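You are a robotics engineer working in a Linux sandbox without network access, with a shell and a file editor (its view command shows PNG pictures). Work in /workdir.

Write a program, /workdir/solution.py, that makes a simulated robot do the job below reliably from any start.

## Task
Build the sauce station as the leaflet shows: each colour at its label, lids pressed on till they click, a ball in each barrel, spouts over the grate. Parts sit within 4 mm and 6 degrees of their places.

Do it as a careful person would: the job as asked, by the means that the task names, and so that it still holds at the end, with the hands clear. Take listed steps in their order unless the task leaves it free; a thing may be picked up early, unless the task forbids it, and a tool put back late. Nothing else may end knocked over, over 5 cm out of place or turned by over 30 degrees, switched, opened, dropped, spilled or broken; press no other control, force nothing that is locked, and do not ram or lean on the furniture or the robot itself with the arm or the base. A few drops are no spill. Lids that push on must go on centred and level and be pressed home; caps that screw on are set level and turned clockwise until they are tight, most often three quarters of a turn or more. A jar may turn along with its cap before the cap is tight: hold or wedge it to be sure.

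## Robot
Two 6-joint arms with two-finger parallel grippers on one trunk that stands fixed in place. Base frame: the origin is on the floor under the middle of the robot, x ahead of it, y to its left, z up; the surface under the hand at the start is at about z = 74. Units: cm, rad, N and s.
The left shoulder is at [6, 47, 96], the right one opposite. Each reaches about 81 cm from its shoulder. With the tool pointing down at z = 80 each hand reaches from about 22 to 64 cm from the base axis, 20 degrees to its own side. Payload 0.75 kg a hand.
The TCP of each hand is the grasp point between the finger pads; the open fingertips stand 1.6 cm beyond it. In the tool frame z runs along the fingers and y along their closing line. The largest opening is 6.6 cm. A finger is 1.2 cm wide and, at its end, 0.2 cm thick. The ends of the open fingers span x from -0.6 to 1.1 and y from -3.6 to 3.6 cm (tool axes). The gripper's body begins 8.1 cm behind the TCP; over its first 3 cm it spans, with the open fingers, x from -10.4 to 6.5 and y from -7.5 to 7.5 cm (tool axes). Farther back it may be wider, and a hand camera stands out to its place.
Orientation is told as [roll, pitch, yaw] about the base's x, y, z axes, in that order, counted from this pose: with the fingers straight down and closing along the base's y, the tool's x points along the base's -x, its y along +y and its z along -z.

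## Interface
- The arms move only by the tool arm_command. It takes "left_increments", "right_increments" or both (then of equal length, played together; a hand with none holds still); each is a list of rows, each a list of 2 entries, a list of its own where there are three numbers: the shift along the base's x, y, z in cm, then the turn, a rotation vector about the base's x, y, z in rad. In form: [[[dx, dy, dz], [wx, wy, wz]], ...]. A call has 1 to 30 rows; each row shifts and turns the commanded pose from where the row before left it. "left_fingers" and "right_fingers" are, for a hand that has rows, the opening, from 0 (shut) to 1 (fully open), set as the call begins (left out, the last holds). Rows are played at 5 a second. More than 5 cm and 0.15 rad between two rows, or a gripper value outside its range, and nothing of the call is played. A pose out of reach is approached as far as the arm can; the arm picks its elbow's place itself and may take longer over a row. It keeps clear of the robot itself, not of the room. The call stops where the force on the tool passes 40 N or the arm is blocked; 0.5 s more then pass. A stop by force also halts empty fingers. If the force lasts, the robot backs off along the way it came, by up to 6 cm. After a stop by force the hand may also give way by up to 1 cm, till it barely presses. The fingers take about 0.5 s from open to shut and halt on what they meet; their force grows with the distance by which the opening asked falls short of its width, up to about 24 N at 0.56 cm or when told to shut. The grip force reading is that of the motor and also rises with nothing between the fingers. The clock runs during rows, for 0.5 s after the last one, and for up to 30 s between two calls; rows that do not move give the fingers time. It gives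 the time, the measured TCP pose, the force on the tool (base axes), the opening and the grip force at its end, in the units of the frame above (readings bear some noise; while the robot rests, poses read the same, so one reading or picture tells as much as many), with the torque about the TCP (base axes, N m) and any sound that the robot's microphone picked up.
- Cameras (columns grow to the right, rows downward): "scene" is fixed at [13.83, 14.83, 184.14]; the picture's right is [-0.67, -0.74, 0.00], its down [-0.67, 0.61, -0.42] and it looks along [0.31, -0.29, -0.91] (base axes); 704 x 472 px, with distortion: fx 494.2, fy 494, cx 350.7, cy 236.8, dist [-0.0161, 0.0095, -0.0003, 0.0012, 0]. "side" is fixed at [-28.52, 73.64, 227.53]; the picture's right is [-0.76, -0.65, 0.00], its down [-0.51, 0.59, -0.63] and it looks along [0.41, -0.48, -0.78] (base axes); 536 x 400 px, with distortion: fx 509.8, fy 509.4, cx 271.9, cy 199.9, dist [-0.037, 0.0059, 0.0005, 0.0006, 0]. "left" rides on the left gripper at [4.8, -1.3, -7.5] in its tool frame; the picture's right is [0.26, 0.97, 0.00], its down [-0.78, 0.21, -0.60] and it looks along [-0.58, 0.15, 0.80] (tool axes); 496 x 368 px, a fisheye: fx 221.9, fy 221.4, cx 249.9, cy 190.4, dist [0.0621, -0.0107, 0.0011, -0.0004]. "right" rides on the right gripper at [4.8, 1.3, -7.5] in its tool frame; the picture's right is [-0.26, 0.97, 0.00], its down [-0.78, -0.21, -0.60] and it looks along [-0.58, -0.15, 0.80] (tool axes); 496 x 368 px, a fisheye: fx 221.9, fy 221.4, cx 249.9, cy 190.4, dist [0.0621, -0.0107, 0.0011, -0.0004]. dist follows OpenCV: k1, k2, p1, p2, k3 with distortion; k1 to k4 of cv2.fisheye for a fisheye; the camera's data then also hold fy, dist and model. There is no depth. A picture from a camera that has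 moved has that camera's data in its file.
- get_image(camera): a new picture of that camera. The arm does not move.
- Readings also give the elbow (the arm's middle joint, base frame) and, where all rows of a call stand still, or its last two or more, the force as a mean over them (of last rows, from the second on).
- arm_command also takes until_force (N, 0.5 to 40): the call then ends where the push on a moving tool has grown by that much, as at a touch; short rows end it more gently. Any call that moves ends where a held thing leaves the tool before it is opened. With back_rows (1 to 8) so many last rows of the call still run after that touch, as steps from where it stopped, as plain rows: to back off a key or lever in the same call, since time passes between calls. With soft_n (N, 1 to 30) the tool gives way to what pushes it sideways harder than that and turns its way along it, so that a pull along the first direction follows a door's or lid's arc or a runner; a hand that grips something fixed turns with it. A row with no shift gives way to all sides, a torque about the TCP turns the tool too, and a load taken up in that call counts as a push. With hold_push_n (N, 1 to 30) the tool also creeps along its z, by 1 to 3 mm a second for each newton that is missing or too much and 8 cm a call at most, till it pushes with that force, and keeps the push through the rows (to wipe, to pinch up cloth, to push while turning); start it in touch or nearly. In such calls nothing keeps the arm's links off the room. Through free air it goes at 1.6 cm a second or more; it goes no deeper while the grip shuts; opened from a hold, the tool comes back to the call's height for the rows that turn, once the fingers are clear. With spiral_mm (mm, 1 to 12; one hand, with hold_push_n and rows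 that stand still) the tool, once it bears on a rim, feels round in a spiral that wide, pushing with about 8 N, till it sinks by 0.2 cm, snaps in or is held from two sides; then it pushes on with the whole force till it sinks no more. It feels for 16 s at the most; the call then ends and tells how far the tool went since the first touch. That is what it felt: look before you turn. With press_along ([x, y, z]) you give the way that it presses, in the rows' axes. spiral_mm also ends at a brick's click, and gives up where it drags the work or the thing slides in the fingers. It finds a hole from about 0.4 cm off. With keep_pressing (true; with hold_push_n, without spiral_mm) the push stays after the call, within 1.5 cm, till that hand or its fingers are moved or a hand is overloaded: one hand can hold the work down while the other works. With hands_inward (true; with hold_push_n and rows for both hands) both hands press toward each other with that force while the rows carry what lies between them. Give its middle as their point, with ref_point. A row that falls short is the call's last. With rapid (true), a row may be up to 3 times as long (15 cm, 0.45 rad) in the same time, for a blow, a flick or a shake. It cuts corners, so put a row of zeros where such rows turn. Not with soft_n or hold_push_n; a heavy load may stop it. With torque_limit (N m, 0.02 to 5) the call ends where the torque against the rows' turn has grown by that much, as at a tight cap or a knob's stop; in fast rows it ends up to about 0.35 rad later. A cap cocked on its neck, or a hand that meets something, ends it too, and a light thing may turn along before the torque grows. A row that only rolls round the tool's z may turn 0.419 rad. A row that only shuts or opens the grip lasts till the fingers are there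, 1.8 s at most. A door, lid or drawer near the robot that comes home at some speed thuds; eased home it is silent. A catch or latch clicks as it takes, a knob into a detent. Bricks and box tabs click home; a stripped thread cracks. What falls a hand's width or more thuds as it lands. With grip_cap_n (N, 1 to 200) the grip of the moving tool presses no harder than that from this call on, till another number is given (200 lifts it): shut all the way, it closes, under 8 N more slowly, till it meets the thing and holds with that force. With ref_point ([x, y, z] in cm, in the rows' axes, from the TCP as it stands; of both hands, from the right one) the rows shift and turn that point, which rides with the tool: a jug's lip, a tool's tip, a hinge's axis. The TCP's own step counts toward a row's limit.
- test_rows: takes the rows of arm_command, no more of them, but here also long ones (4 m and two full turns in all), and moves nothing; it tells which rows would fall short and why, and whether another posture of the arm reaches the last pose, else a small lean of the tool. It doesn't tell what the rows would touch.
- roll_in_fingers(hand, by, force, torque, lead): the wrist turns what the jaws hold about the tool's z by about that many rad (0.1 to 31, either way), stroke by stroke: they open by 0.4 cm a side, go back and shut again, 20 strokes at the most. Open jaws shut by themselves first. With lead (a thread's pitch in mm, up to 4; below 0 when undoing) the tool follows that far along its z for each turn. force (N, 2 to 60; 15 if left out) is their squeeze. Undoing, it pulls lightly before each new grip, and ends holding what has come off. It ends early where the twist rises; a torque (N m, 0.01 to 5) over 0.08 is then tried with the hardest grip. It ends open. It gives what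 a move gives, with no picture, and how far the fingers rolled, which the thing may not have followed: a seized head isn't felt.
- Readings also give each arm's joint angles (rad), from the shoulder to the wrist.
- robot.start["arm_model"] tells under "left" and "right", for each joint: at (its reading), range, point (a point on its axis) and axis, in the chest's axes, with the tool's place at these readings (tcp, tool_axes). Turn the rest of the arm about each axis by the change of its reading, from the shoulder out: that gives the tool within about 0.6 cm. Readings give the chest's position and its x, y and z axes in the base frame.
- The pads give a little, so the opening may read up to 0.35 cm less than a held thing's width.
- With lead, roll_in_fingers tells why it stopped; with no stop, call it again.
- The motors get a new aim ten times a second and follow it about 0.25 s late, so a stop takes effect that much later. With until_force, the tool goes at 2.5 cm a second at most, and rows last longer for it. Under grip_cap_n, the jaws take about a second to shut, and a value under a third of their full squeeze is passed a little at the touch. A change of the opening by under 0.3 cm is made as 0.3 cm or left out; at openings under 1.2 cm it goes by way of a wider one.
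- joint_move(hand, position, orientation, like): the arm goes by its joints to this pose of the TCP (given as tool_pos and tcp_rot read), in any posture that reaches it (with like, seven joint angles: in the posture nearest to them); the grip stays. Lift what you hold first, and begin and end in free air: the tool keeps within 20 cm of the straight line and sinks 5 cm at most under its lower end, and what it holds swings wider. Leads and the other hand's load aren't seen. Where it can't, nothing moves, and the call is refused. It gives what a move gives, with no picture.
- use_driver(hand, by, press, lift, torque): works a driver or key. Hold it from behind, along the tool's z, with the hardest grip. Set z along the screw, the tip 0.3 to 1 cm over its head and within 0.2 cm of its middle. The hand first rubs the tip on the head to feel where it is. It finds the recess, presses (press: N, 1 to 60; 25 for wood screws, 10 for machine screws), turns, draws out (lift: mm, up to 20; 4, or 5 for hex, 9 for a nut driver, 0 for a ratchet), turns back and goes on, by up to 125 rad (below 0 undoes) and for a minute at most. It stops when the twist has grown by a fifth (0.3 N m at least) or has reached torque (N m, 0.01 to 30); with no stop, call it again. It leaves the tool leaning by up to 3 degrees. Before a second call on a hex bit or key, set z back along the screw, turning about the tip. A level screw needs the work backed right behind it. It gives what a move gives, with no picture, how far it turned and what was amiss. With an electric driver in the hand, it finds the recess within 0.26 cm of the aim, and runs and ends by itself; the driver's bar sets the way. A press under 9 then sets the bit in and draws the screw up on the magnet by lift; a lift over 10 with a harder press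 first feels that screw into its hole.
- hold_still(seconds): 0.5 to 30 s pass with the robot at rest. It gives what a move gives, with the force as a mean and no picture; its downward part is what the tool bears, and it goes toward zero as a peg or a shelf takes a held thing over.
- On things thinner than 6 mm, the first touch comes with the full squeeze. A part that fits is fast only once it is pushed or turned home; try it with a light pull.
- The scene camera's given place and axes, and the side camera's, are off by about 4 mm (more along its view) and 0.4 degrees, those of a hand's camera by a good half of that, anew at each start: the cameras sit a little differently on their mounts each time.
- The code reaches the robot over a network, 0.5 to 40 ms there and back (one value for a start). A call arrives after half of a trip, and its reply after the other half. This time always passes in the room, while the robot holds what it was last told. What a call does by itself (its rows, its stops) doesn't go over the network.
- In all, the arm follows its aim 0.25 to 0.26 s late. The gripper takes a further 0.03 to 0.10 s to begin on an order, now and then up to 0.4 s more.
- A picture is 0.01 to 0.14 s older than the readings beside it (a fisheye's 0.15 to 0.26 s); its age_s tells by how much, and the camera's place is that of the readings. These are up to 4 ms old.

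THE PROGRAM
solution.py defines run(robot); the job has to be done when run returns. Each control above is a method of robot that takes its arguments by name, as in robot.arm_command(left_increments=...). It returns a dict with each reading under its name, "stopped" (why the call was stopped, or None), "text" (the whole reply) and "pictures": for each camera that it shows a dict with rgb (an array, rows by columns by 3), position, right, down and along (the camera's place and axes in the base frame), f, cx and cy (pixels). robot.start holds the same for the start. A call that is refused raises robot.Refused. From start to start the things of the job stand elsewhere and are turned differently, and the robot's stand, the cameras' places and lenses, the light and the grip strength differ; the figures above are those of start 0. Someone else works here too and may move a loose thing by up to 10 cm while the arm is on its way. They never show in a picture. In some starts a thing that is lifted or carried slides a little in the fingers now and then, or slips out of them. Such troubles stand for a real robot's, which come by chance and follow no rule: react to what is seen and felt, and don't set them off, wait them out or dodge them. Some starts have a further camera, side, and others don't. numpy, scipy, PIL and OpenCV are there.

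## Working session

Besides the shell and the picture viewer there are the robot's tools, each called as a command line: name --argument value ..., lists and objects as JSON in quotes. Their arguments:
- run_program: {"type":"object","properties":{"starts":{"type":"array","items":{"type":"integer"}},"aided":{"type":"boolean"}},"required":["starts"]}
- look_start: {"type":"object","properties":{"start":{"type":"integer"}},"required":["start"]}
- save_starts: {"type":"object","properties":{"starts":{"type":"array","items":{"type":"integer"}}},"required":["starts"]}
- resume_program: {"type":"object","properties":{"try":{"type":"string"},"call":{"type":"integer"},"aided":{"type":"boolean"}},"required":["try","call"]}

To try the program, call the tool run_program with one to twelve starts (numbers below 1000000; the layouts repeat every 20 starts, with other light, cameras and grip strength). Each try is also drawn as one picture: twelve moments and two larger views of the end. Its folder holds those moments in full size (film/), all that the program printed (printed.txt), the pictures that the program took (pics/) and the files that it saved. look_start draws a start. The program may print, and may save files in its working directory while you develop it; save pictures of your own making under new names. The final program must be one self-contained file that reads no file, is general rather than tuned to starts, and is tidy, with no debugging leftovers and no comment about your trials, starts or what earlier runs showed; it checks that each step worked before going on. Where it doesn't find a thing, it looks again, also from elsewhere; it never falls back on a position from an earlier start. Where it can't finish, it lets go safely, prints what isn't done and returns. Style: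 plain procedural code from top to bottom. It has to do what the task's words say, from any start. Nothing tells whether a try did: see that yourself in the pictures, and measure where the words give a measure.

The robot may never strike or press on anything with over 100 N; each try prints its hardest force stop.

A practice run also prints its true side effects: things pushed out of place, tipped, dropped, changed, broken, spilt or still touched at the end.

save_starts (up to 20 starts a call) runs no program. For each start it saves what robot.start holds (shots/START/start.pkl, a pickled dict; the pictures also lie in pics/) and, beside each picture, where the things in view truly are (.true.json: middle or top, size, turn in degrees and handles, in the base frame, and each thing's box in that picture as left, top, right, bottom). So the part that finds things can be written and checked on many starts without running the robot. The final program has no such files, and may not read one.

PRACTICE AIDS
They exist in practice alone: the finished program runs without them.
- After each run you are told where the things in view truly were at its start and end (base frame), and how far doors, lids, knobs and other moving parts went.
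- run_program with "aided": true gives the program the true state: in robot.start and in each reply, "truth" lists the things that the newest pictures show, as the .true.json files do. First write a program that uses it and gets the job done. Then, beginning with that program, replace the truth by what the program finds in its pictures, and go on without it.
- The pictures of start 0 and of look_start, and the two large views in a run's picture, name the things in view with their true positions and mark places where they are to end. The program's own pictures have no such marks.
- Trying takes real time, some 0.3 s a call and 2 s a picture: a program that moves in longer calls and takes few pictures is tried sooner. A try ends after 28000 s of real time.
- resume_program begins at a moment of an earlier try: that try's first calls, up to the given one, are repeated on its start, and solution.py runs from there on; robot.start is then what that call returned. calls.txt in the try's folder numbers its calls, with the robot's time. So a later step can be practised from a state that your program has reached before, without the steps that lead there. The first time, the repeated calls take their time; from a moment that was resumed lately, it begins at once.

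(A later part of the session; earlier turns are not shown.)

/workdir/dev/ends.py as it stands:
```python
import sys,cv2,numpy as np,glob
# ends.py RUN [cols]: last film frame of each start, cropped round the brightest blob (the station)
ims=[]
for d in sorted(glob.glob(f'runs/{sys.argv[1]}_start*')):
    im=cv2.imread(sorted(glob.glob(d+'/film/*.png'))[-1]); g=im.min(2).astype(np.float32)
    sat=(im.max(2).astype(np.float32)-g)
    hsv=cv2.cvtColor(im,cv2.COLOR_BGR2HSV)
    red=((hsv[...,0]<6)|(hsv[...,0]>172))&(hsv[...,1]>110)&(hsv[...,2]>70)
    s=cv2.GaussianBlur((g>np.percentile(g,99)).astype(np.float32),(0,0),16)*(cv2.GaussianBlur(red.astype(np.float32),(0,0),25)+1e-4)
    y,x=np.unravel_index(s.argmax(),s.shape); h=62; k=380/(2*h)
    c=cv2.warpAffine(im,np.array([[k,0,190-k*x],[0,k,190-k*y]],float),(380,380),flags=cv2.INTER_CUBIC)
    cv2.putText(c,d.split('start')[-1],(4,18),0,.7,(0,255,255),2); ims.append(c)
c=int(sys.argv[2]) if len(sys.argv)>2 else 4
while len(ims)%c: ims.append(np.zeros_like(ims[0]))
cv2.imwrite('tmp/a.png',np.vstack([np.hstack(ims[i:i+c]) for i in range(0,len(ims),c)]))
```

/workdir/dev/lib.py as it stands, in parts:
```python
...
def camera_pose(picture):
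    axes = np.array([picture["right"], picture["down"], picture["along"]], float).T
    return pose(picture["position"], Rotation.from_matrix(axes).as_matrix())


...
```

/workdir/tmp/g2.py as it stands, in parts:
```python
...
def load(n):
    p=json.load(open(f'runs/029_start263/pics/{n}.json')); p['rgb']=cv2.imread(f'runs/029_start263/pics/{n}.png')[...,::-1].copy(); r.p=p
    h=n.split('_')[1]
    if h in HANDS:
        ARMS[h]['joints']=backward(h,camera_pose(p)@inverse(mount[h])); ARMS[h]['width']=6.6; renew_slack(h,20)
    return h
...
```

View /workdir/tmp/a.png

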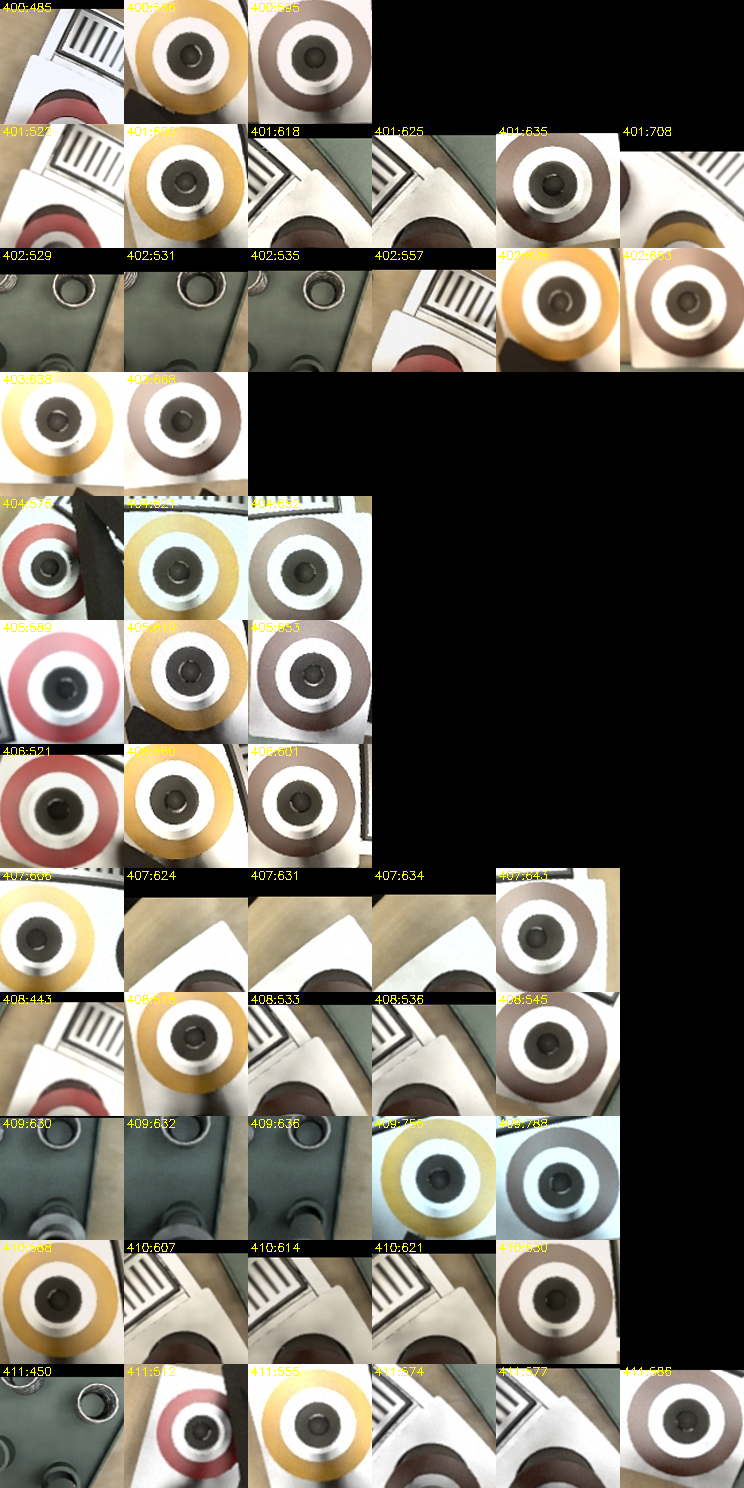

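```bash
cd /workdir && cat > dev/bores.py <<'EOF'
import sys,cv2,numpy as np,glob,json
# bores.py RUN: the pictures taken straight down a barrel (a bright flange round a dark bore at the vertical)
cells=[]
Y,X=np.mgrid[-62:62,-62:62]
for d in sorted(glob.glob(f'runs/{sys.argv[1]}_start*')):
    calls=open(d+'/calls.txt').read().splitlines()
    fs=sorted(glob.glob(d+'/pics/*_[lr]*.json'),key=lambda f:int(f.split('/')[-1].split('_')[0])); got=[]
    for f in fs:
        n=int(f.split('/')[-1].split('_')[0]); j=json.load(open(f))
        if not 0.5*len(calls)<n or not 94<j['position'][2]<106 or j['along'][2]>-0.7: continue
        v=np.array([j[k][2] for k in('right','down','along')])*-1
        p=cv2.fisheye.projectPoints(v[None,None],np.zeros(3),np.zeros(3),np.array([[j['f'],0,j['cx']],[0,j['fy'],j['cy']],[0,0,1]]),np.array(j['dist']))[0][0,0]
        im=cv2.imread(f[:-4]+'png')
        c=cv2.warpAffine(im,np.array([[1.15,0,62-1.15*p[0]],[0,1.15,62-1.15*p[1]]]),(124,124),flags=cv2.INTER_CUBIC); g=c.min(2).astype(float)
        best=max((np.percentile(g[(abs(np.hypot(X-dx,Y-dy)-r*1.35)<2)],25)-np.percentile(g[np.hypot(X-dx,Y-dy)<r*0.8],75),dx,dy) for dx in range(-24,25,6) for dy in range(-24,25,6) for r in(17,22))
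        if best[0]<60: continue
        q=p+np.array(best[1:])/1.15; k=2.2
        c=cv2.warpAffine(im,np.array([[k,0,100-k*q[0]],[0,k,100-k*q[1]]]),(200,200),flags=cv2.INTER_CUBIC); c=(255*(c/255)**0.7).astype(np.uint8)
        cv2.putText(c,f"{d.split('start')[-1]}:{n}",(2,14),0,.5,(255,0,0),1); got.append(c)
    cells.append(got); print(d,len(got))
w=max(map(len,cells)); rows=[np.hstack(g+[np.zeros((200,200,3),np.uint8)]*(w-len(g))) for g in cells]
if len(rows)%2: rows.append(rows[0]*0)
cv2.imwrite('tmp/a.png',np.vstack([np.hstack(rows[i:i+2]) for i in range(0,len(rows),2)]))
EOF
./py dev/bores.py 044
```

```text
runs/044_start400 3
runs/044_start401 3
runs/044_start402 3
runs/044_start403 3
runs/044_start404 3
runs/044_start405 3
runs/044_start406 3
runs/044_start407 3
runs/044_start408 3
runs/044_start409 3
runs/044_start410 3
runs/044_start411 3
```

View /workdir/tmp/a.png

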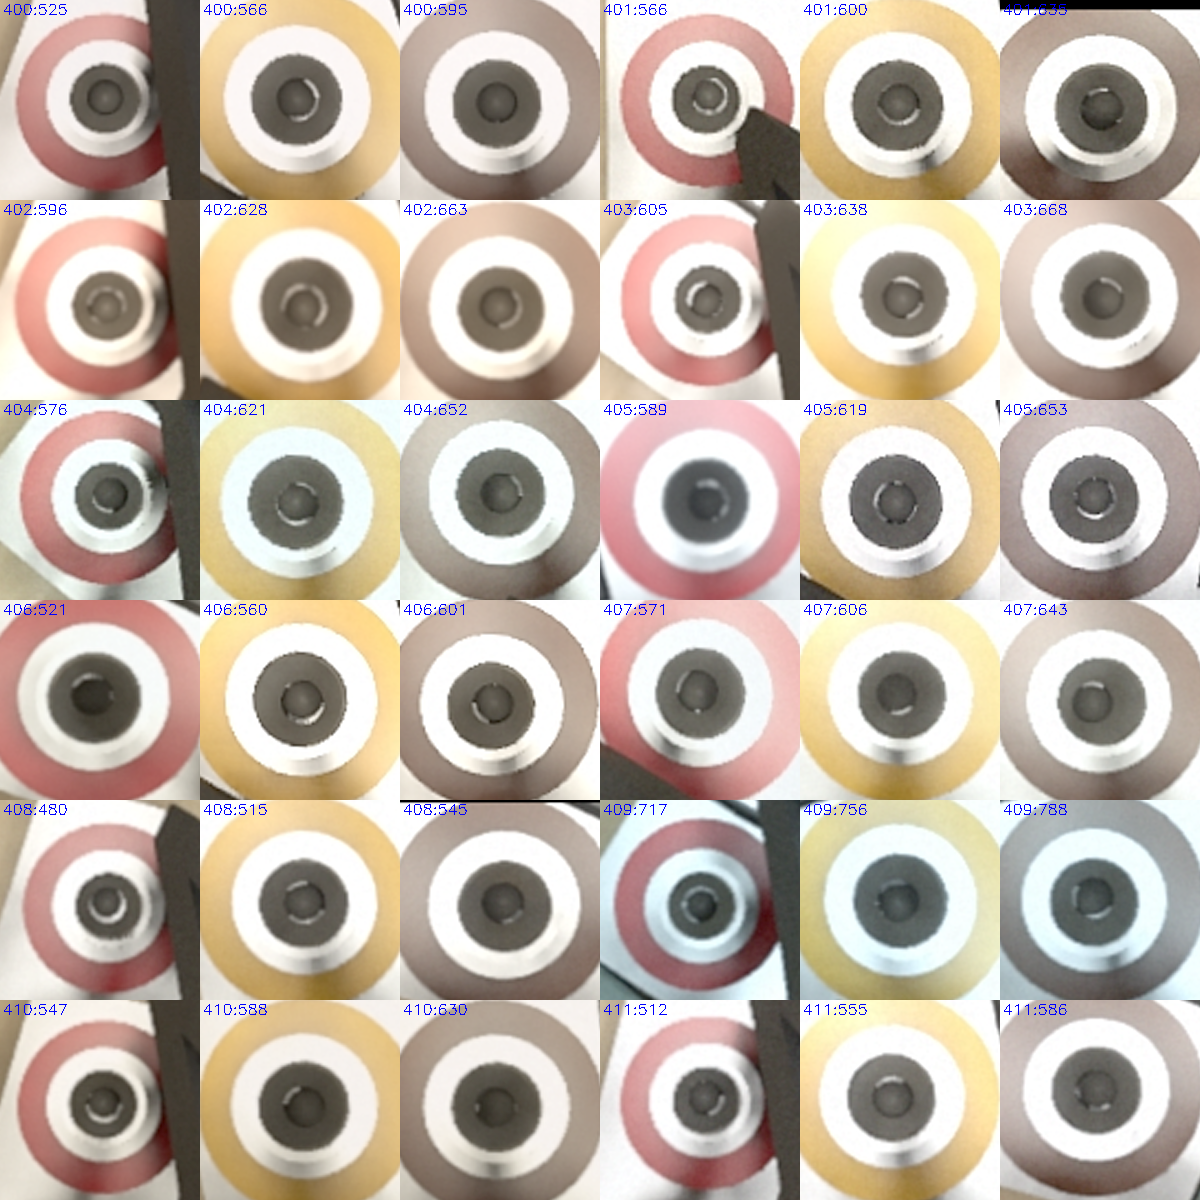

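run_program --starts '[412,413,414,415,416,417,418,419,433,439,443,449]'

```text
start 412: the program ran to its end; ended at 1495 s after 873 calls; force stops 0; side effects: none; picture: runs/045_start412/film.png
truly, at the start (base frame, cm): sauce station middle [45.9, -3.9, 77.3], turned -93.0 degrees; brown sauce jar middle [57.7, 19.0, 79.4], turned -87.0 degrees; pump barrel middle [45.4, -24.0, 80.4], turned -93.0 degrees; valve ball middle [38.0, 33.7, 75.2], turned -87.0 degrees; pump spring middle [37.8, -24.1, 76.6], turned -93.0 degrees; brown plunger middle [55.2, -37.8, 79.1], turned -93.0 degrees; yellow sauce jar middle [56.8, 36.4, 79.4], turned -87.0 degrees; pump barrel middle [45.0, -30.6, 80.4], turned -93.0 degrees; valve ball middle [38.3, 26.7, 75.2], turned -87.0 degrees; pump spring middle [37.5, -30.5, 76.6], turned -93.0 degrees; yellow plunger middle [56.0, -24.7, 79.1], turned -93.0 degrees; red sauce jar middle [57.3, 27.7, 79.4], turned -87.0 degrees; pump barrel middle [44.6, -37.2, 80.4], turned -93.0 degrees; valve ball middle [38.7, 19.8, 75.2], turned -87.0 degrees; pump spring middle [37.1, -36.9, 76.6], turned -93.0 degrees; red plunger middle [55.6, -31.2, 79.1], turned -93.0 degrees
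truly, at the end (base frame, cm): sauce station middle [41.0, -2.2, 77.3], turned -84.0 degrees; brown sauce jar middle [43.3, 6.7, 80.2], turned -105.0 degrees; pump barrel middle [44.3, -1.9, 82.4], turned -74.0 degrees; valve ball middle [44.3, -1.8, 78.4], turned -121.0 degrees; pump spring middle [43.4, 6.7, 88.9], turned -118.0 degrees; brown plunger middle [40.4, 6.3, 88.4], turned -83.0 degrees; yellow sauce jar middle [44.2, -1.8, 80.2], turned -132.0 degrees; pump barrel middle [43.4, 6.7, 82.4], turned -93.0 degrees; valve ball middle [45.2, -10.4, 78.4], turned -114.0 degrees; pump spring middle [44.3, -1.9, 88.9], turned -120.0 degrees; yellow plunger middle [41.3, -2.2, 88.4], turned -84.0 degrees; red sauce jar middle [45.1, -10.3, 80.2], turned -73.0 degrees; pump barrel middle [45.1, -10.4, 82.4], turned -62.0 degrees; valve ball middle [43.4, 6.6, 78.4], turned -102.0 degrees; pump spring middle [45.1, -10.4, 88.9], turned -64.0 degrees; red plunger middle [42.1, -10.7, 88.4], turned -84.0 degrees
The sauce station is built.

start 413: the program ran to its end; ended at 1700 s after 975 calls; force stops 1, the hardest at 40 N; side effects: none; picture: runs/045_start413/film.png
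truly, at the start (base frame, cm): sauce station middle [42.3, -17.1, 77.3], turned 167.0 degrees; brown sauce jar middle [50.5, 6.8, 79.4], turned -90.0 degrees; pump barrel middle [35.4, -36.2, 80.4], turned -86.0 degrees; valve ball middle [31.4, 22.4, 75.2], turned -90.0 degrees; pump spring middle [27.9, -37.3, 76.6], turned -86.0 degrees; brown plunger middle [47.0, -48.6, 79.1], turned -86.0 degrees; yellow sauce jar middle [50.4, 24.2, 79.4], turned -90.0 degrees; pump barrel middle [35.9, -42.8, 80.4], turned -86.0 degrees; valve ball middle [31.5, 15.4, 75.2], turned -90.0 degrees; pump spring middle [28.4, -43.7, 76.6], turned -86.0 degrees; yellow plunger middle [46.0, -35.4, 79.1], turned -86.0 degrees; red sauce jar middle [50.5, 15.5, 79.4], turned -90.0 degrees; pump barrel middle [36.4, -49.4, 80.4], turned -86.0 degrees; valve ball middle [31.5, 8.4, 75.2], turned -90.0 degrees; pump spring middle [28.9, -50.1, 76.6], turned -86.0 degrees; red plunger middle [46.5, -42.0, 79.1], turned -86.0 degrees
truly, at the end (base frame, cm): sauce station middle [39.4, -10.1, 77.3], turned -10.0 degrees; brown sauce jar middle [31.5, -5.5, 80.2], turned -110.0 degrees; pump barrel middle [39.8, -7.0, 82.4], turned -58.0 degrees; pump spring middle [48.5, -8.3, 88.9], turned -125.0 degrees; brown plunger middle [30.9, -8.5, 88.4], turned -10.0 degrees; yellow sauce jar middle [39.9, -6.9, 80.2], turned -140.0 degrees; pump barrel middle [31.5, -5.5, 82.4], turned -42.0 degrees; pump spring middle [39.8, -7.0, 88.9], turned -53.0 degrees; yellow plunger middle [39.4, -9.9, 88.4], turned -10.0 degrees; red sauce jar middle [48.4, -8.4, 80.2], turned -69.0 degrees; pump barrel middle [48.4, -8.3, 82.4], turned -36.0 degrees; pump spring middle [31.4, -5.5, 88.9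], turned -19.0 degrees; red plunger middle [47.9, -11.4, 88.4], turned -10.0 degrees; drip grate middle [38.5, -14.7, 76.1], turned -10.0 degrees; brown pump lid middle [31.5, -5.5, 85.4], turned 69.0 degrees; yellow pump lid middle [39.9, -6.9, 85.4], turned 90.0 degrees
The sauce station is built.

start 414: the program ran to its end; ended at 1434 s after 843 calls; force stops 0; side effects: none; picture: runs/045_start414/film.png
truly, at the start (base frame, cm): sauce station middle [49.7, -3.6, 77.3], turned 37.0 degrees; brown sauce jar middle [53.8, 17.5, 79.4], turned -90.0 degrees; pump barrel middle [39.7, -26.1, 80.4], turned -92.0 degrees; valve ball middle [34.8, 33.2, 75.2], turned -90.0 degrees; pump spring middle [32.2, -26.4, 76.6], turned -92.0 degrees; brown plunger middle [50.0, -39.6, 79.1], turned -92.0 degrees; yellow sauce jar middle [53.8, 34.9, 79.4], turned -90.0 degrees; pump barrel middle [39.5, -32.7, 80.4], turned -92.0 degrees; valve ball middle [34.8, 26.2, 75.2], turned -90.0 degrees; pump spring middle [32.0, -32.8, 76.6], turned -92.0 degrees; yellow plunger middle [50.4, -26.4, 79.1], turned -92.0 degrees; red sauce jar middle [53.8, 26.2, 79.4], turned -90.0 degrees; pump barrel middle [39.3, -39.3, 80.4], turned -92.0 degrees; valve ball middle [34.8, 19.2, 75.2], turned -90.0 degrees; pump spring middle [31.8, -39.2, 76.6], turned -92.0 degrees; red plunger middle [50.2, -33.0, 79.1], turned -92.0 degrees
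truly, at the end (base frame, cm): sauce station middle [40.9, -1.2, 77.3], turned -14.0 degrees; brown sauce jar middle [33.3, 3.9, 80.2], turned -114.0 degrees; pump barrel middle [41.7, 1.8, 82.4], turned -94.0 degrees; valve ball middle [41.7, 1.7, 78.4], turned -104.0 degrees; pump spring middle [49.9, -0.2, 89.0], turned -128.0 degrees; brown plunger middle [32.6, 1.1, 88.4], turned -14.0 degrees; yellow sauce jar middle [41.7, 1.8, 80.2], turned -134.0 degrees; pump barrel middle [49.9, -0.2, 82.5], turned -104.0 degrees; valve ball middle [49.8, -0.2, 78.5], turned -95.0 degrees; pump spring middle [41.7, 1.9, 88.9], turned -120.0 degrees; yellow plunger middle [41.0, -1.0, 88.4], turned -14.0 degrees; red sauce jar middle [50.0, -0.2, 80.2], turned -74.0 degrees; pump barrel middle [33.3, 4.0, 82.4], turned -42.0 degrees; valve ball middle [33.3, 4.0, 78.4], turned -102.0 degrees; pump spring middle [33.3, 3.9, 88.9], turned -2.0 degrees; red plunger middle [49.1, -3.1, 88.5], turned -14.0 degrees
The sauce station is built.

start 415: the program ran to its end; ended at 1412 s after 783 calls; force stops 0; side effects: none; picture: runs/045_start415/film.png
truly, at the start (base frame, cm): sauce station middle [50.1, -3.6, 77.3], turned 161.0 degrees; brown sauce jar middle [57.6, 17.4, 79.4], turned -86.0 degrees; pump barrel middle [43.9, -25.6, 80.4], turned -92.0 degrees; valve ball middle [37.5, 31.5, 75.2], turned -86.0 degrees; pump spring middle [36.4, -25.9, 76.6], turned -92.0 degrees; brown plunger middle [54.0, -39.2, 79.1], turned -92.0 degrees; yellow sauce jar middle [56.3, 34.7, 79.4], turned -86.0 degrees; pump barrel middle [43.6, -32.2, 80.4], turned -92.0 degrees; valve ball middle [38.0, 24.6, 75.2], turned -86.0 degrees; pump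 spring middle [36.1, -32.2, 76.6], turned -92.0 degrees; yellow plunger middle [54.5, -26.0, 79.1], turned -92.0 degrees; red sauce jar middle [56.9, 26.0, 79.4], turned -86.0 degrees; pump barrel middle [43.4, -38.8, 80.4], turned -92.0 degrees; valve ball middle [38.5, 17.6, 75.2], turned -86.0 degrees; pump spring middle [35.9, -38.6, 76.6], turned -92.0 degrees; red plunger middle [54.2, -32.6, 79.1], turned -92.0 degrees
truly, at the end (base frame, cm): sauce station middle [39.2, -3.8, 77.3], turned -86.0 degrees; brown sauce jar middle [41.8, 5.1, 80.2], turned -105.0 degrees; pump barrel middle [42.4, -3.6, 82.4], turned -60.0 degrees; pump spring middle [41.7, 5.2, 88.9], turned -116.0 degrees; brown plunger middle [38.8, 5.0, 88.4], turned -85.0 degrees; yellow sauce jar middle [42.4, -3.6, 80.2], turned -127.0 degrees; pump barrel middle [41.8, 5.2, 82.4], turned -85.0 degrees; pump spring middle [42.4, -3.6, 88.9], turned -69.0 degrees; yellow plunger middle [39.4, -3.9, 88.4], turned -85.0 degrees; red sauce jar middle [42.9, -12.1, 80.2], turned -70.0 degrees; pump barrel middle [42.9, -12.1, 82.4], turned -65.0 degrees; pump spring middle [42.9, -12.1, 88.9], turned -62.0 degrees; red plunger middle [39.9, -12.2, 88.4], turned -86.0 degrees; drip grate middle [34.5, -4.1, 76.1], turned 94.0 degrees; brown pump lid middle [41.8, 5.1, 85.4], turned 75.0 degrees; yellow pump lid middle [42.4, -3.6, 85.4], turned 94.0 degrees
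The sauce station is built.

start 416: the program ran to its end; ended at 1495 s after 835 calls; force stops 0; side effects: none; picture: runs/045_start416/film.png
truly, at the start (base frame, cm): sauce station middle [51.6, 2.5, 77.3], turned 178.0 degrees; brown sauce jar middle [55.0, 18.1, 79.4], turned -88.0 degrees; pump barrel middle [45.5, -24.2, 80.4], turned -91.0 degrees; valve ball middle [35.4, 33.1, 75.2], turned -88.0 degrees; pump spring middle [38.0, -24.6, 76.6], turned -91.0 degrees; brown plunger middle [55.9, -37.6, 79.1], turned -91.0 degrees; yellow sauce jar middle [54.3, 35.5, 79.4], turned -88.0 degrees; pump barrel middle [45.4, -30.8, 80.4], turned -91.0 degrees; valve ball middle [35.7, 26.1, 75.2], turned -88.0 degrees; pump spring middle [37.9, -31.0, 76.6], turned -91.0 degrees; yellow plunger middle [56.1, -24.4, 79.1], turned -91.0 degrees; red sauce jar middle [54.7, 26.8, 79.4], turned -88.0 degrees; pump barrel middle [42.6, -38.5, 80.4], turned -174.0 degrees; valve ball middle [35.9, 19.2, 75.2], turned -88.0 degrees; pump spring middle [37.7, -37.4, 76.6], turned -91.0 degrees; red plunger middle [56.0, -31.0, 79.1], turned -91.0 degrees
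truly, at the end (base frame, cm): sauce station middle [38.4, -2.9, 77.3], turned -83.0 degrees; brown sauce jar middle [40.6, 6.0, 80.2], turned -113.0 degrees; pump barrel middle [42.6, -11.1, 82.4], turned -75.0 degrees; valve ball middle [40.7, 6.0, 78.4], turned -116.0 degrees; pump spring middle [40.6, 6.2, 88.9], turned -123.0 degrees; brown plunger middle [37.7, 5.5, 88.4], turned -81.0 degrees; yellow sauce jar middle [41.6, -2.5, 80.2], turned -133.0 degrees; pump barrel middle [40.7, 6.1, 82.4], turned -96.0 degrees; valve ball middle [41.8, -2.6, 78.4], turned -103.0 degrees; pump spring middle [41.8, -2.6, 88.9], turned -74.0 degrees; yellow plunger middle [38.8, -2.9, 88.4], turned -83.0 degrees; red sauce jar middle [42.6, -11.1, 80.2], turned -74.0 degrees; pump barrel middle [41.7, -2.6, 82.4], turned -138.0 degrees; valve ball middle [42.7, -11.2, 78.4], turned -112.0 degrees; pump spring middle [42.6, -11.1, 88.9], turned -71.0 degrees; red plunger middle [39.6, -11.4, 88.4], turned -84.0 degrees
The sauce station is built.

start 417: the program ran to its end; ended at 1467 s after 875 calls; force stops 0; side effects: none; picture: runs/045_start417/film.png
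truly, at the start (base frame, cm): sauce station middle [49.6, -2.9, 77.3], turned 14.0 degrees; brown sauce jar middle [54.0, 17.8, 79.4], turned -91.0 degrees; pump barrel middle [42.3, -22.7, 80.4], turned -89.0 degrees; valve ball middle [35.3, 33.9, 75.2], turned -91.0 degrees; pump spring middle [34.8, -23.4, 76.6], turned -89.0 degrees; brown plunger middle [53.2, -35.7, 79.1], turned -89.0 degrees; yellow sauce jar middle [54.4, 35.2, 79.4], turned -91.0 degrees; pump barrel middle [42.4, -29.3, 80.4], turned -89.0 degrees; valve ball middle [35.2, 26.9, 75.2], turned -91.0 degrees; pump spring middle [34.9, -29.8, 76.6], turned -89.0 degrees; yellow plunger middle [52.9, -22.5, 79.1], turned -89.0 degrees; red sauce jar middle [54.2, 26.5, 79.4], turned -91.0 degrees; pump barrel middle [42.5, -35.9, 80.4], turned -89.0 degrees; valve ball middle [35.1, 19.9, 75.2], turned -91.0 degrees; pump spring middle [35.0, -36.2, 76.6], turned -89.0 degrees; red plunger middle [53.0, -29.1, 79.1], turned -89.0 degrees
truly, at the end (base frame, cm): sauce station middle [45.6, -3.1, 77.3], turned -3.0 degrees; brown sauce jar middle [37.2, 0.5, 80.2], turned -109.0 degrees; pump barrel middle [45.8, 0.0, 82.4], turned -59.0 degrees; valve ball middle [37.2, 0.5, 78.4], turned -116.0 degrees; pump spring middle [54.4, -0.3, 88.9], turned -135.0 degrees; brown plunger middle [37.1, -2.6, 88.4], turned -3.0 degrees; yellow sauce jar middle [45.8, 0.1, 80.2], turned -134.0 degrees; pump barrel middle [54.4, -0.3, 82.4], turned -33.0 degrees; valve ball middle [54.4, -0.3, 78.4], turned -115.0 degrees; pump spring middle [45.9, 0.0, 88.8], turned -122.0 degrees; yellow plunger middle [45.7, -3.0, 88.3], turned -3.0 degrees; red sauce jar middle [54.3, -0.4, 80.2], turned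 -61.0 degrees; pump barrel middle [37.2, 0.5, 82.4], turned -49.0 degrees; valve ball middle [45.9, 0.1, 78.4], turned -107.0 degrees; pump spring middle [37.3, 0.5, 88.9], turned -57.0 degrees; red plunger middle [54.3, -3.4, 88.4], turned -3.0 degrees
The sauce station is built.

start 418: the program ran to its end; ended at 1347 s after 758 calls; force stops 0; side effects: none; picture: runs/045_start418/film.png
truly, at the start (base frame, cm): sauce station middle [45.2, -7.6, 77.3], turned 12.0 degrees; brown sauce jar middle [48.8, 12.5, 79.4], turned -90.0 degrees; pump barrel middle [38.5, -30.1, 80.4], turned -95.0 degrees; valve ball middle [29.8, 28.2, 75.2], turned -90.0 degrees; pump spring middle [31.0, -30.0, 76.6], turned -95.0 degrees; brown plunger middle [48.0, -44.1, 79.1], turned -95.0 degrees; yellow sauce jar middle [48.8, 29.9, 79.4], turned -90.0 degrees; pump barrel middle [38.0, -36.7, 80.4], turned -95.0 degrees; valve ball middle [29.8, 21.2, 75.2], turned -90.0 degrees; pump spring middle [30.5, -36.4, 76.6], turned -95.0 degrees; yellow plunger middle [49.1, -30.9, 79.1], turned -95.0 degrees; red sauce jar middle [48.8, 21.2, 79.4], turned -90.0 degrees; pump barrel middle [37.5, -43.3, 80.4], turned -95.0 degrees; valve ball middle [29.8, 14.2, 75.2], turned -90.0 degrees; pump spring middle [30.0, -42.8, 76.6], turned -95.0 degrees; red plunger middle [48.6, -37.5, 79.1], turned -95.0 degrees
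truly, at the end (base frame, cm): sauce station middle [43.2, -3.8, 77.3], turned -6.0 degrees; brown sauce jar middle [35.0, 0.2, 80.2], turned -106.0 degrees; pump barrel middle [43.6, -0.7, 82.4], turned -72.0 degrees; valve ball middle [35.0, 0.0, 78.4], turned -104.0 degrees; pump spring middle [52.2, -1.6, 88.9], turned -135.0 degrees; brown plunger middle [34.8, -3.0, 88.4], turned -5.0 degrees; yellow sauce jar middle [43.6, -0.7, 80.2], turned -127.0 degrees; pump barrel middle [52.1, -1.6, 82.4], turned -106.0 degrees; valve ball middle [52.2, -1.7, 78.4], turned -81.0 degrees; pump spring middle [43.5, -0.8, 88.9], turned -128.0 degrees; yellow plunger middle [43.3, -3.7, 88.4], turned -7.0 degrees; red sauce jar middle [52.1, -1.6, 80.2], turned -67.0 degrees; pump barrel middle [35.1, 0.1, 82.4], turned -48.0 degrees; valve ball middle [43.6, -0.7, 78.4], turned -108.0 degrees; pump spring middle [35.0, 0.1, 88.9], turned -52.0 degrees; red plunger middle [51.8, -4.6, 88.4], turned -7.0 degrees
The sauce station is built.

start 419: the program ran to its end; ended at 1504 s after 881 calls; force stops 0; side effects: none; picture: runs/045_start419/film.png
truly, at the start (base frame, cm): sauce station middle [55.5, -3.9, 77.3], turned -44.0 degrees; brown sauce jar middle [58.8, 17.5, 79.4], turned -90.0 degrees; pump barrel middle [47.7, -25.0, 80.4], turned -87.0 degrees; valve ball middle [39.8, 33.2, 75.2], turned -90.0 degrees; pump spring middle [40.2, -25.9, 76.6], turned -87.0 degrees; brown plunger middle [59.0, -37.6, 79.1], turned -87.0 degrees; yellow sauce jar middle [58.8, 34.9, 79.4], turned -90.0 degrees; pump barrel middle [48.0, -31.6, 80.4], turned -87.0 degrees; valve ball middle [39.8, 26.2, 75.2], turned -90.0 degrees; pump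 spring middle [40.6, -32.3, 76.6], turned -87.0 degrees; yellow plunger middle [58.3, -24.4, 79.1], turned -87.0 degrees; red sauce jar middle [58.8, 26.2, 79.4], turned -90.0 degrees; pump barrel middle [48.4, -38.2, 80.4], turned -87.0 degrees; valve ball middle [39.8, 19.2, 75.2], turned -90.0 degrees; pump spring middle [40.9, -38.7, 76.6], turned -87.0 degrees; red plunger middle [58.6, -31.0, 79.1], turned -87.0 degrees
truly, at the end (base frame, cm): sauce station middle [41.3, -2.7, 77.3], turned -88.0 degrees; brown sauce jar middle [44.3, 6.0, 80.2], turned -108.0 degrees; pump barrel middle [44.8, -11.2, 82.5], turned -78.0 degrees; pump spring middle [44.2, 6.0, 88.9], turned -113.0 degrees; brown plunger middle [41.2, 6.0, 88.4], turned -90.0 degrees; yellow sauce jar middle [44.5, -2.6, 80.2], turned -115.0 degrees; pump barrel middle [44.3, 6.0, 82.4], turned -86.0 degrees; pump spring middle [44.6, -2.7, 89.0], turned -96.0 degrees; yellow plunger middle [41.6, -2.7, 88.5], turned -88.0 degrees; red sauce jar middle [44.9, -11.2, 80.2], turned -76.0 degrees; pump barrel middle [44.6, -2.7, 82.5], turned -49.0 degrees; pump spring middle [44.8, -11.2, 89.0], turned -61.0 degrees; red plunger middle [41.8, -11.3, 88.5], turned -88.0 degrees; drip grate middle [36.7, -2.9, 76.1], turned 92.0 degrees; brown pump lid middle [44.3, 6.0, 85.4], turned -9.0 degrees; yellow pump lid middle [44.5, -2.6, 85.5], turned 100.0 degrees
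The sauce station is built.

start 433: the program ran to its end; ended at 1613 s after 890 calls; force stops 1, the hardest at 40 N; side effects: none; picture: runs/045_start433/film.png
truly, at the start (base frame, cm): sauce station middle [42.3, -17.1, 77.3], turned 167.0 degrees; brown sauce jar middle [50.5, 6.8, 79.4], turned -90.0 degrees; pump barrel middle [35.4, -36.2, 80.4], turned -86.0 degrees; valve ball middle [31.4, 22.5, 75.2], turned -90.0 degrees; pump spring middle [27.9, -37.3, 76.6], turned -86.0 degrees; brown plunger middle [47.0, -48.6, 79.1], turned -86.0 degrees; yellow sauce jar middle [50.4, 24.2, 79.4], turned -90.0 degrees; pump barrel middle [35.9, -42.8, 80.4], turned -86.0 degrees; valve ball middle [31.5, 15.5, 75.2], turned -90.0 degrees; pump spring middle [28.4, -43.7, 76.6], turned -86.0 degrees; yellow plunger middle [46.0, -35.4, 79.1], turned -86.0 degrees; red sauce jar middle [50.5, 15.5, 79.4], turned -90.0 degrees; pump barrel middle [36.4, -49.4, 80.4], turned -86.0 degrees; valve ball middle [31.5, 8.5, 75.2], turned -90.0 degrees; pump spring middle [28.9, -50.0, 76.6], turned -86.0 degrees; red plunger middle [46.5, -42.0, 79.1], turned -86.0 degrees
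truly, at the end (base frame, cm): sauce station middle [39.6, -8.5, 77.3], turned -3.0 degrees; brown sauce jar middle [31.3, -4.9, 80.2], turned -113.0 degrees; pump barrel middle [31.2, -5.0, 82.4], turned -49.0 degrees; valve ball middle [31.2, -4.9, 78.4], turned -106.0 degrees; pump spring middle [48.5, -5.7, 88.9], turned -4.0 degrees; brown plunger middle [31.1, -7.9, 88.3], turned -3.0 degrees; yellow sauce jar middle [39.9, -5.3, 80.2], turned -113.0 degrees; pump barrel middle [39.9, -5.3, 82.4], turned -33.0 degrees; valve ball middle [40.0, -5.2, 78.4], turned -95.0 degrees; pump spring middle [40.0, -5.3, 88.9], turned -48.0 degrees; yellow plunger middle [39.8, -8.2, 88.4], turned -3.0 degrees; red sauce jar middle [48.5, -5.8, 80.2], turned -72.0 degrees; pump barrel middle [48.4, -5.7, 82.4], turned -55.0 degrees; pump spring middle [31.2, -4.9, 88.8], turned -18.0 degrees; red plunger middle [48.2, -8.7, 88.4], turned -5.0 degrees; drip grate middle [39.3, -13.1, 76.1], turned -3.0 degrees
The sauce station is built.

start 439: the program ran to its end; ended at 1447 s after 826 calls; force stops 0; side effects: none; picture: runs/045_start439/film.png
truly, at the start (base frame, cm): sauce station middle [55.5, -3.9, 77.3], turned -44.0 degrees; brown sauce jar middle [58.8, 17.5, 79.4], turned -90.0 degrees; pump barrel middle [47.7, -25.0, 80.4], turned -87.0 degrees; valve ball middle [39.8, 33.2, 75.2], turned -90.0 degrees; pump spring middle [40.2, -25.9, 76.6], turned -87.0 degrees; brown plunger middle [59.0, -37.6, 79.1], turned -87.0 degrees; yellow sauce jar middle [58.8, 34.9, 79.4], turned -90.0 degrees; pump barrel middle [48.0, -31.6, 80.4], turned -87.0 degrees; valve ball middle [39.8, 26.2, 75.2], turned -90.0 degrees; pump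 spring middle [40.6, -32.3, 76.6], turned -87.0 degrees; yellow plunger middle [58.3, -24.4, 79.1], turned -87.0 degrees; red sauce jar middle [58.8, 26.2, 79.4], turned -90.0 degrees; pump barrel middle [48.4, -38.2, 80.4], turned -87.0 degrees; valve ball middle [39.8, 19.2, 75.2], turned -90.0 degrees; pump spring middle [40.9, -38.7, 76.6], turned -87.0 degrees; red plunger middle [58.6, -31.0, 79.1], turned -87.0 degrees
truly, at the end (base frame, cm): sauce station middle [47.4, -5.8, 77.3], turned -4.0 degrees; brown sauce jar middle [39.1, -2.0, 80.2], turned -114.0 degrees; pump barrel middle [47.8, -2.6, 82.4], turned -73.0 degrees; valve ball middle [39.0, -2.1, 78.4], turned -133.0 degrees; pump spring middle [56.4, -3.1, 88.9], turned -119.0 degrees; brown plunger middle [38.9, -5.0, 88.4], turned -4.0 degrees; yellow sauce jar middle [47.7, -2.6, 80.2], turned -154.0 degrees; pump barrel middle [39.0, -2.0, 82.4], turned -52.0 degrees; valve ball middle [56.4, -3.2, 78.4], turned -99.0 degrees; pump spring middle [47.8, -2.7, 88.9], turned -108.0 degrees; yellow plunger middle [47.6, -5.6, 88.4], turned -4.0 degrees; red sauce jar middle [56.3, -3.1, 80.2], turned -62.0 degrees; pump barrel middle [56.4, -3.2, 82.4], turned -95.0 degrees; valve ball middle [47.8, -2.7, 78.4], turned -101.0 degrees; pump spring middle [39.1, -2.0, 88.9], turned -53.0 degrees; red plunger middle [56.1, -6.3, 88.4], turned -4.0 degrees
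The sauce station is built.

start 443: the program ran to its end; ended at 1477 s after 854 calls; force stops 1, the hardest at 40 N; side effects: none; picture: runs/045_start443/film.png
truly, at the start (base frame, cm): sauce station middle [53.5, -4.0, 77.3], turned 84.0 degrees; brown sauce jar middle [60.5, 18.4, 79.4], turned -90.0 degrees; pump barrel middle [44.9, -24.5, 80.4], turned -90.0 degrees; valve ball middle [41.5, 34.1, 75.2], turned -90.0 degrees; pump spring middle [37.4, -25.0, 76.6], turned -90.0 degrees; brown plunger middle [55.6, -37.6, 79.1], turned -90.0 degrees; yellow sauce jar middle [60.5, 35.8, 79.4], turned -90.0 degrees; pump barrel middle [45.0, -31.1, 80.4], turned -90.0 degrees; valve ball middle [41.5, 27.1, 75.2], turned -90.0 degrees; pump spring middle [37.5, -31.4, 76.6], turned -90.0 degrees; yellow plunger middle [55.5, -24.4, 79.1], turned -90.0 degrees; red sauce jar middle [60.5, 27.1, 79.4], turned -90.0 degrees; pump barrel middle [45.0, -37.7, 80.4], turned -90.0 degrees; valve ball middle [41.5, 20.1, 75.2], turned -90.0 degrees; pump spring middle [37.5, -37.8, 76.6], turned -90.0 degrees; red plunger middle [55.6, -31.0, 79.1], turned -90.0 degrees
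truly, at the end (base frame, cm): sauce station middle [45.6, -5.0, 77.3], turned -7.0 degrees; brown sauce jar middle [37.5, -1.0, 80.2], turned -116.0 degrees; pump barrel middle [46.1, -1.9, 82.4], turned -76.0 degrees; pump spring middle [54.7, -2.9, 88.9], turned -129.0 degrees; brown plunger middle [37.2, -4.0, 88.5], turned -7.0 degrees; yellow sauce jar middle [46.0, -1.9, 80.2], turned -125.0 degrees; pump barrel middle [37.5, -1.0, 82.5], turned -55.0 degrees; pump spring middle [46.1, -2.0, 88.9], turned -24.0 degrees; yellow plunger middle [45.7, -4.9, 88.4], turned -7.0 degrees; red sauce jar middle [54.6, -3.0, 80.2], turned -52.0 degrees; pump barrel middle [54.7, -3.0, 82.4], turned -96.0 degrees; pump spring middle [37.5, -1.0, 89.0], turned -54.0 degrees; red plunger middle [54.3, -6.0, 88.4], turned -7.0 degrees; drip grate middle [45.0, -9.7, 76.1], turned -7.0 degrees; brown pump lid middle [37.4, -1.0, 85.5], turned 53.0 degrees; yellow pump lid middle [46.0, -1.9, 85.4], turned 94.0 degrees
The sauce station is built.

start 449: the program ran to its end; ended at 1748 s after 986 calls; force stops 0; side effects: none; picture: runs/045_start449/film.png
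truly, at the start (base frame, cm): sauce station middle [41.9, -14.2, 77.3], turned 166.0 degrees; brown sauce jar middle [51.0, 6.3, 79.4], turned -95.0 degrees; pump barrel middle [40.0, -33.1, 80.4], turned -90.0 degrees; valve ball middle [33.3, 23.5, 75.2], turned -95.0 degrees; pump spring middle [32.5, -33.6, 76.6], turned -90.0 degrees; brown plunger middle [50.6, -46.4, 79.1], turned -90.0 degrees; yellow sauce jar middle [52.4, 23.7, 79.4], turned -95.0 degrees; pump barrel middle [40.0, -39.7, 80.4], turned -90.0 degrees; valve ball middle [32.7, 16.5, 75.2], turned -95.0 degrees; pump spring middle [32.5, -40.0, 76.6], turned -90.0 degrees; yellow plunger middle [50.7, -33.2, 79.1], turned -90.0 degrees; red sauce jar middle [51.7, 15.0, 79.4], turned -95.0 degrees; pump barrel middle [36.9, -46.0, 80.4], turned -93.0 degrees; valve ball middle [32.2, 9.5, 75.2], turned -95.0 degrees; pump spring middle [32.4, -46.4, 76.6], turned -90.0 degrees; red plunger middle [50.6, -39.8, 79.1], turned -90.0 degrees
truly, at the end (base frame, cm): sauce station middle [42.3, -6.1, 77.3], turned -2.0 degrees; brown sauce jar middle [33.8, -2.7, 80.2], turned -113.0 degrees; pump barrel middle [42.4, -3.0, 82.5], turned -60.0 degrees; valve ball middle [33.9, -2.7, 78.4], turned -96.0 degrees; pump spring middle [51.2, -3.2, 89.0], turned -130.0 degrees; brown plunger middle [33.8, -5.8, 88.3], turned -2.0 degrees; yellow sauce jar middle [42.5, -3.0, 80.2], turned -125.0 degrees; pump barrel middle [51.2, -3.2, 82.5], turned -26.0 degrees; valve ball middle [51.2, -3.2, 78.5], turned -100.0 degrees; pump spring middle [42.4, -2.9, 89.0], turned -20.0 degrees; yellow plunger middle [42.2, -6.0, 88.5], turned -3.0 degrees; red sauce jar middle [51.1, -3.2, 80.2], turned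 -150.0 degrees; pump barrel middle [33.9, -2.7, 82.4], turned -34.0 degrees; valve ball middle [42.3, -3.0, 78.5], turned -124.0 degrees; pump spring middle [33.9, -2.8, 88.8], turned -33.0 degrees; red plunger middle [51.0, -6.2, 88.5], turned -2.0 degrees
The sauce station is built.
```

```bash
cd /workdir && ./py dev/bores.py 045 && cp tmp/a.png tmp/b.png && ./py dev/ends.py 045
```

```text
runs/045_start412 3
runs/045_start413 3
runs/045_start414 3
runs/045_start415 3
runs/045_start416 3
runs/045_start417 3
runs/045_start418 4
runs/045_start419 4
runs/045_start433 3
runs/045_start439 3
runs/045_start443 3
runs/045_start449 3
```

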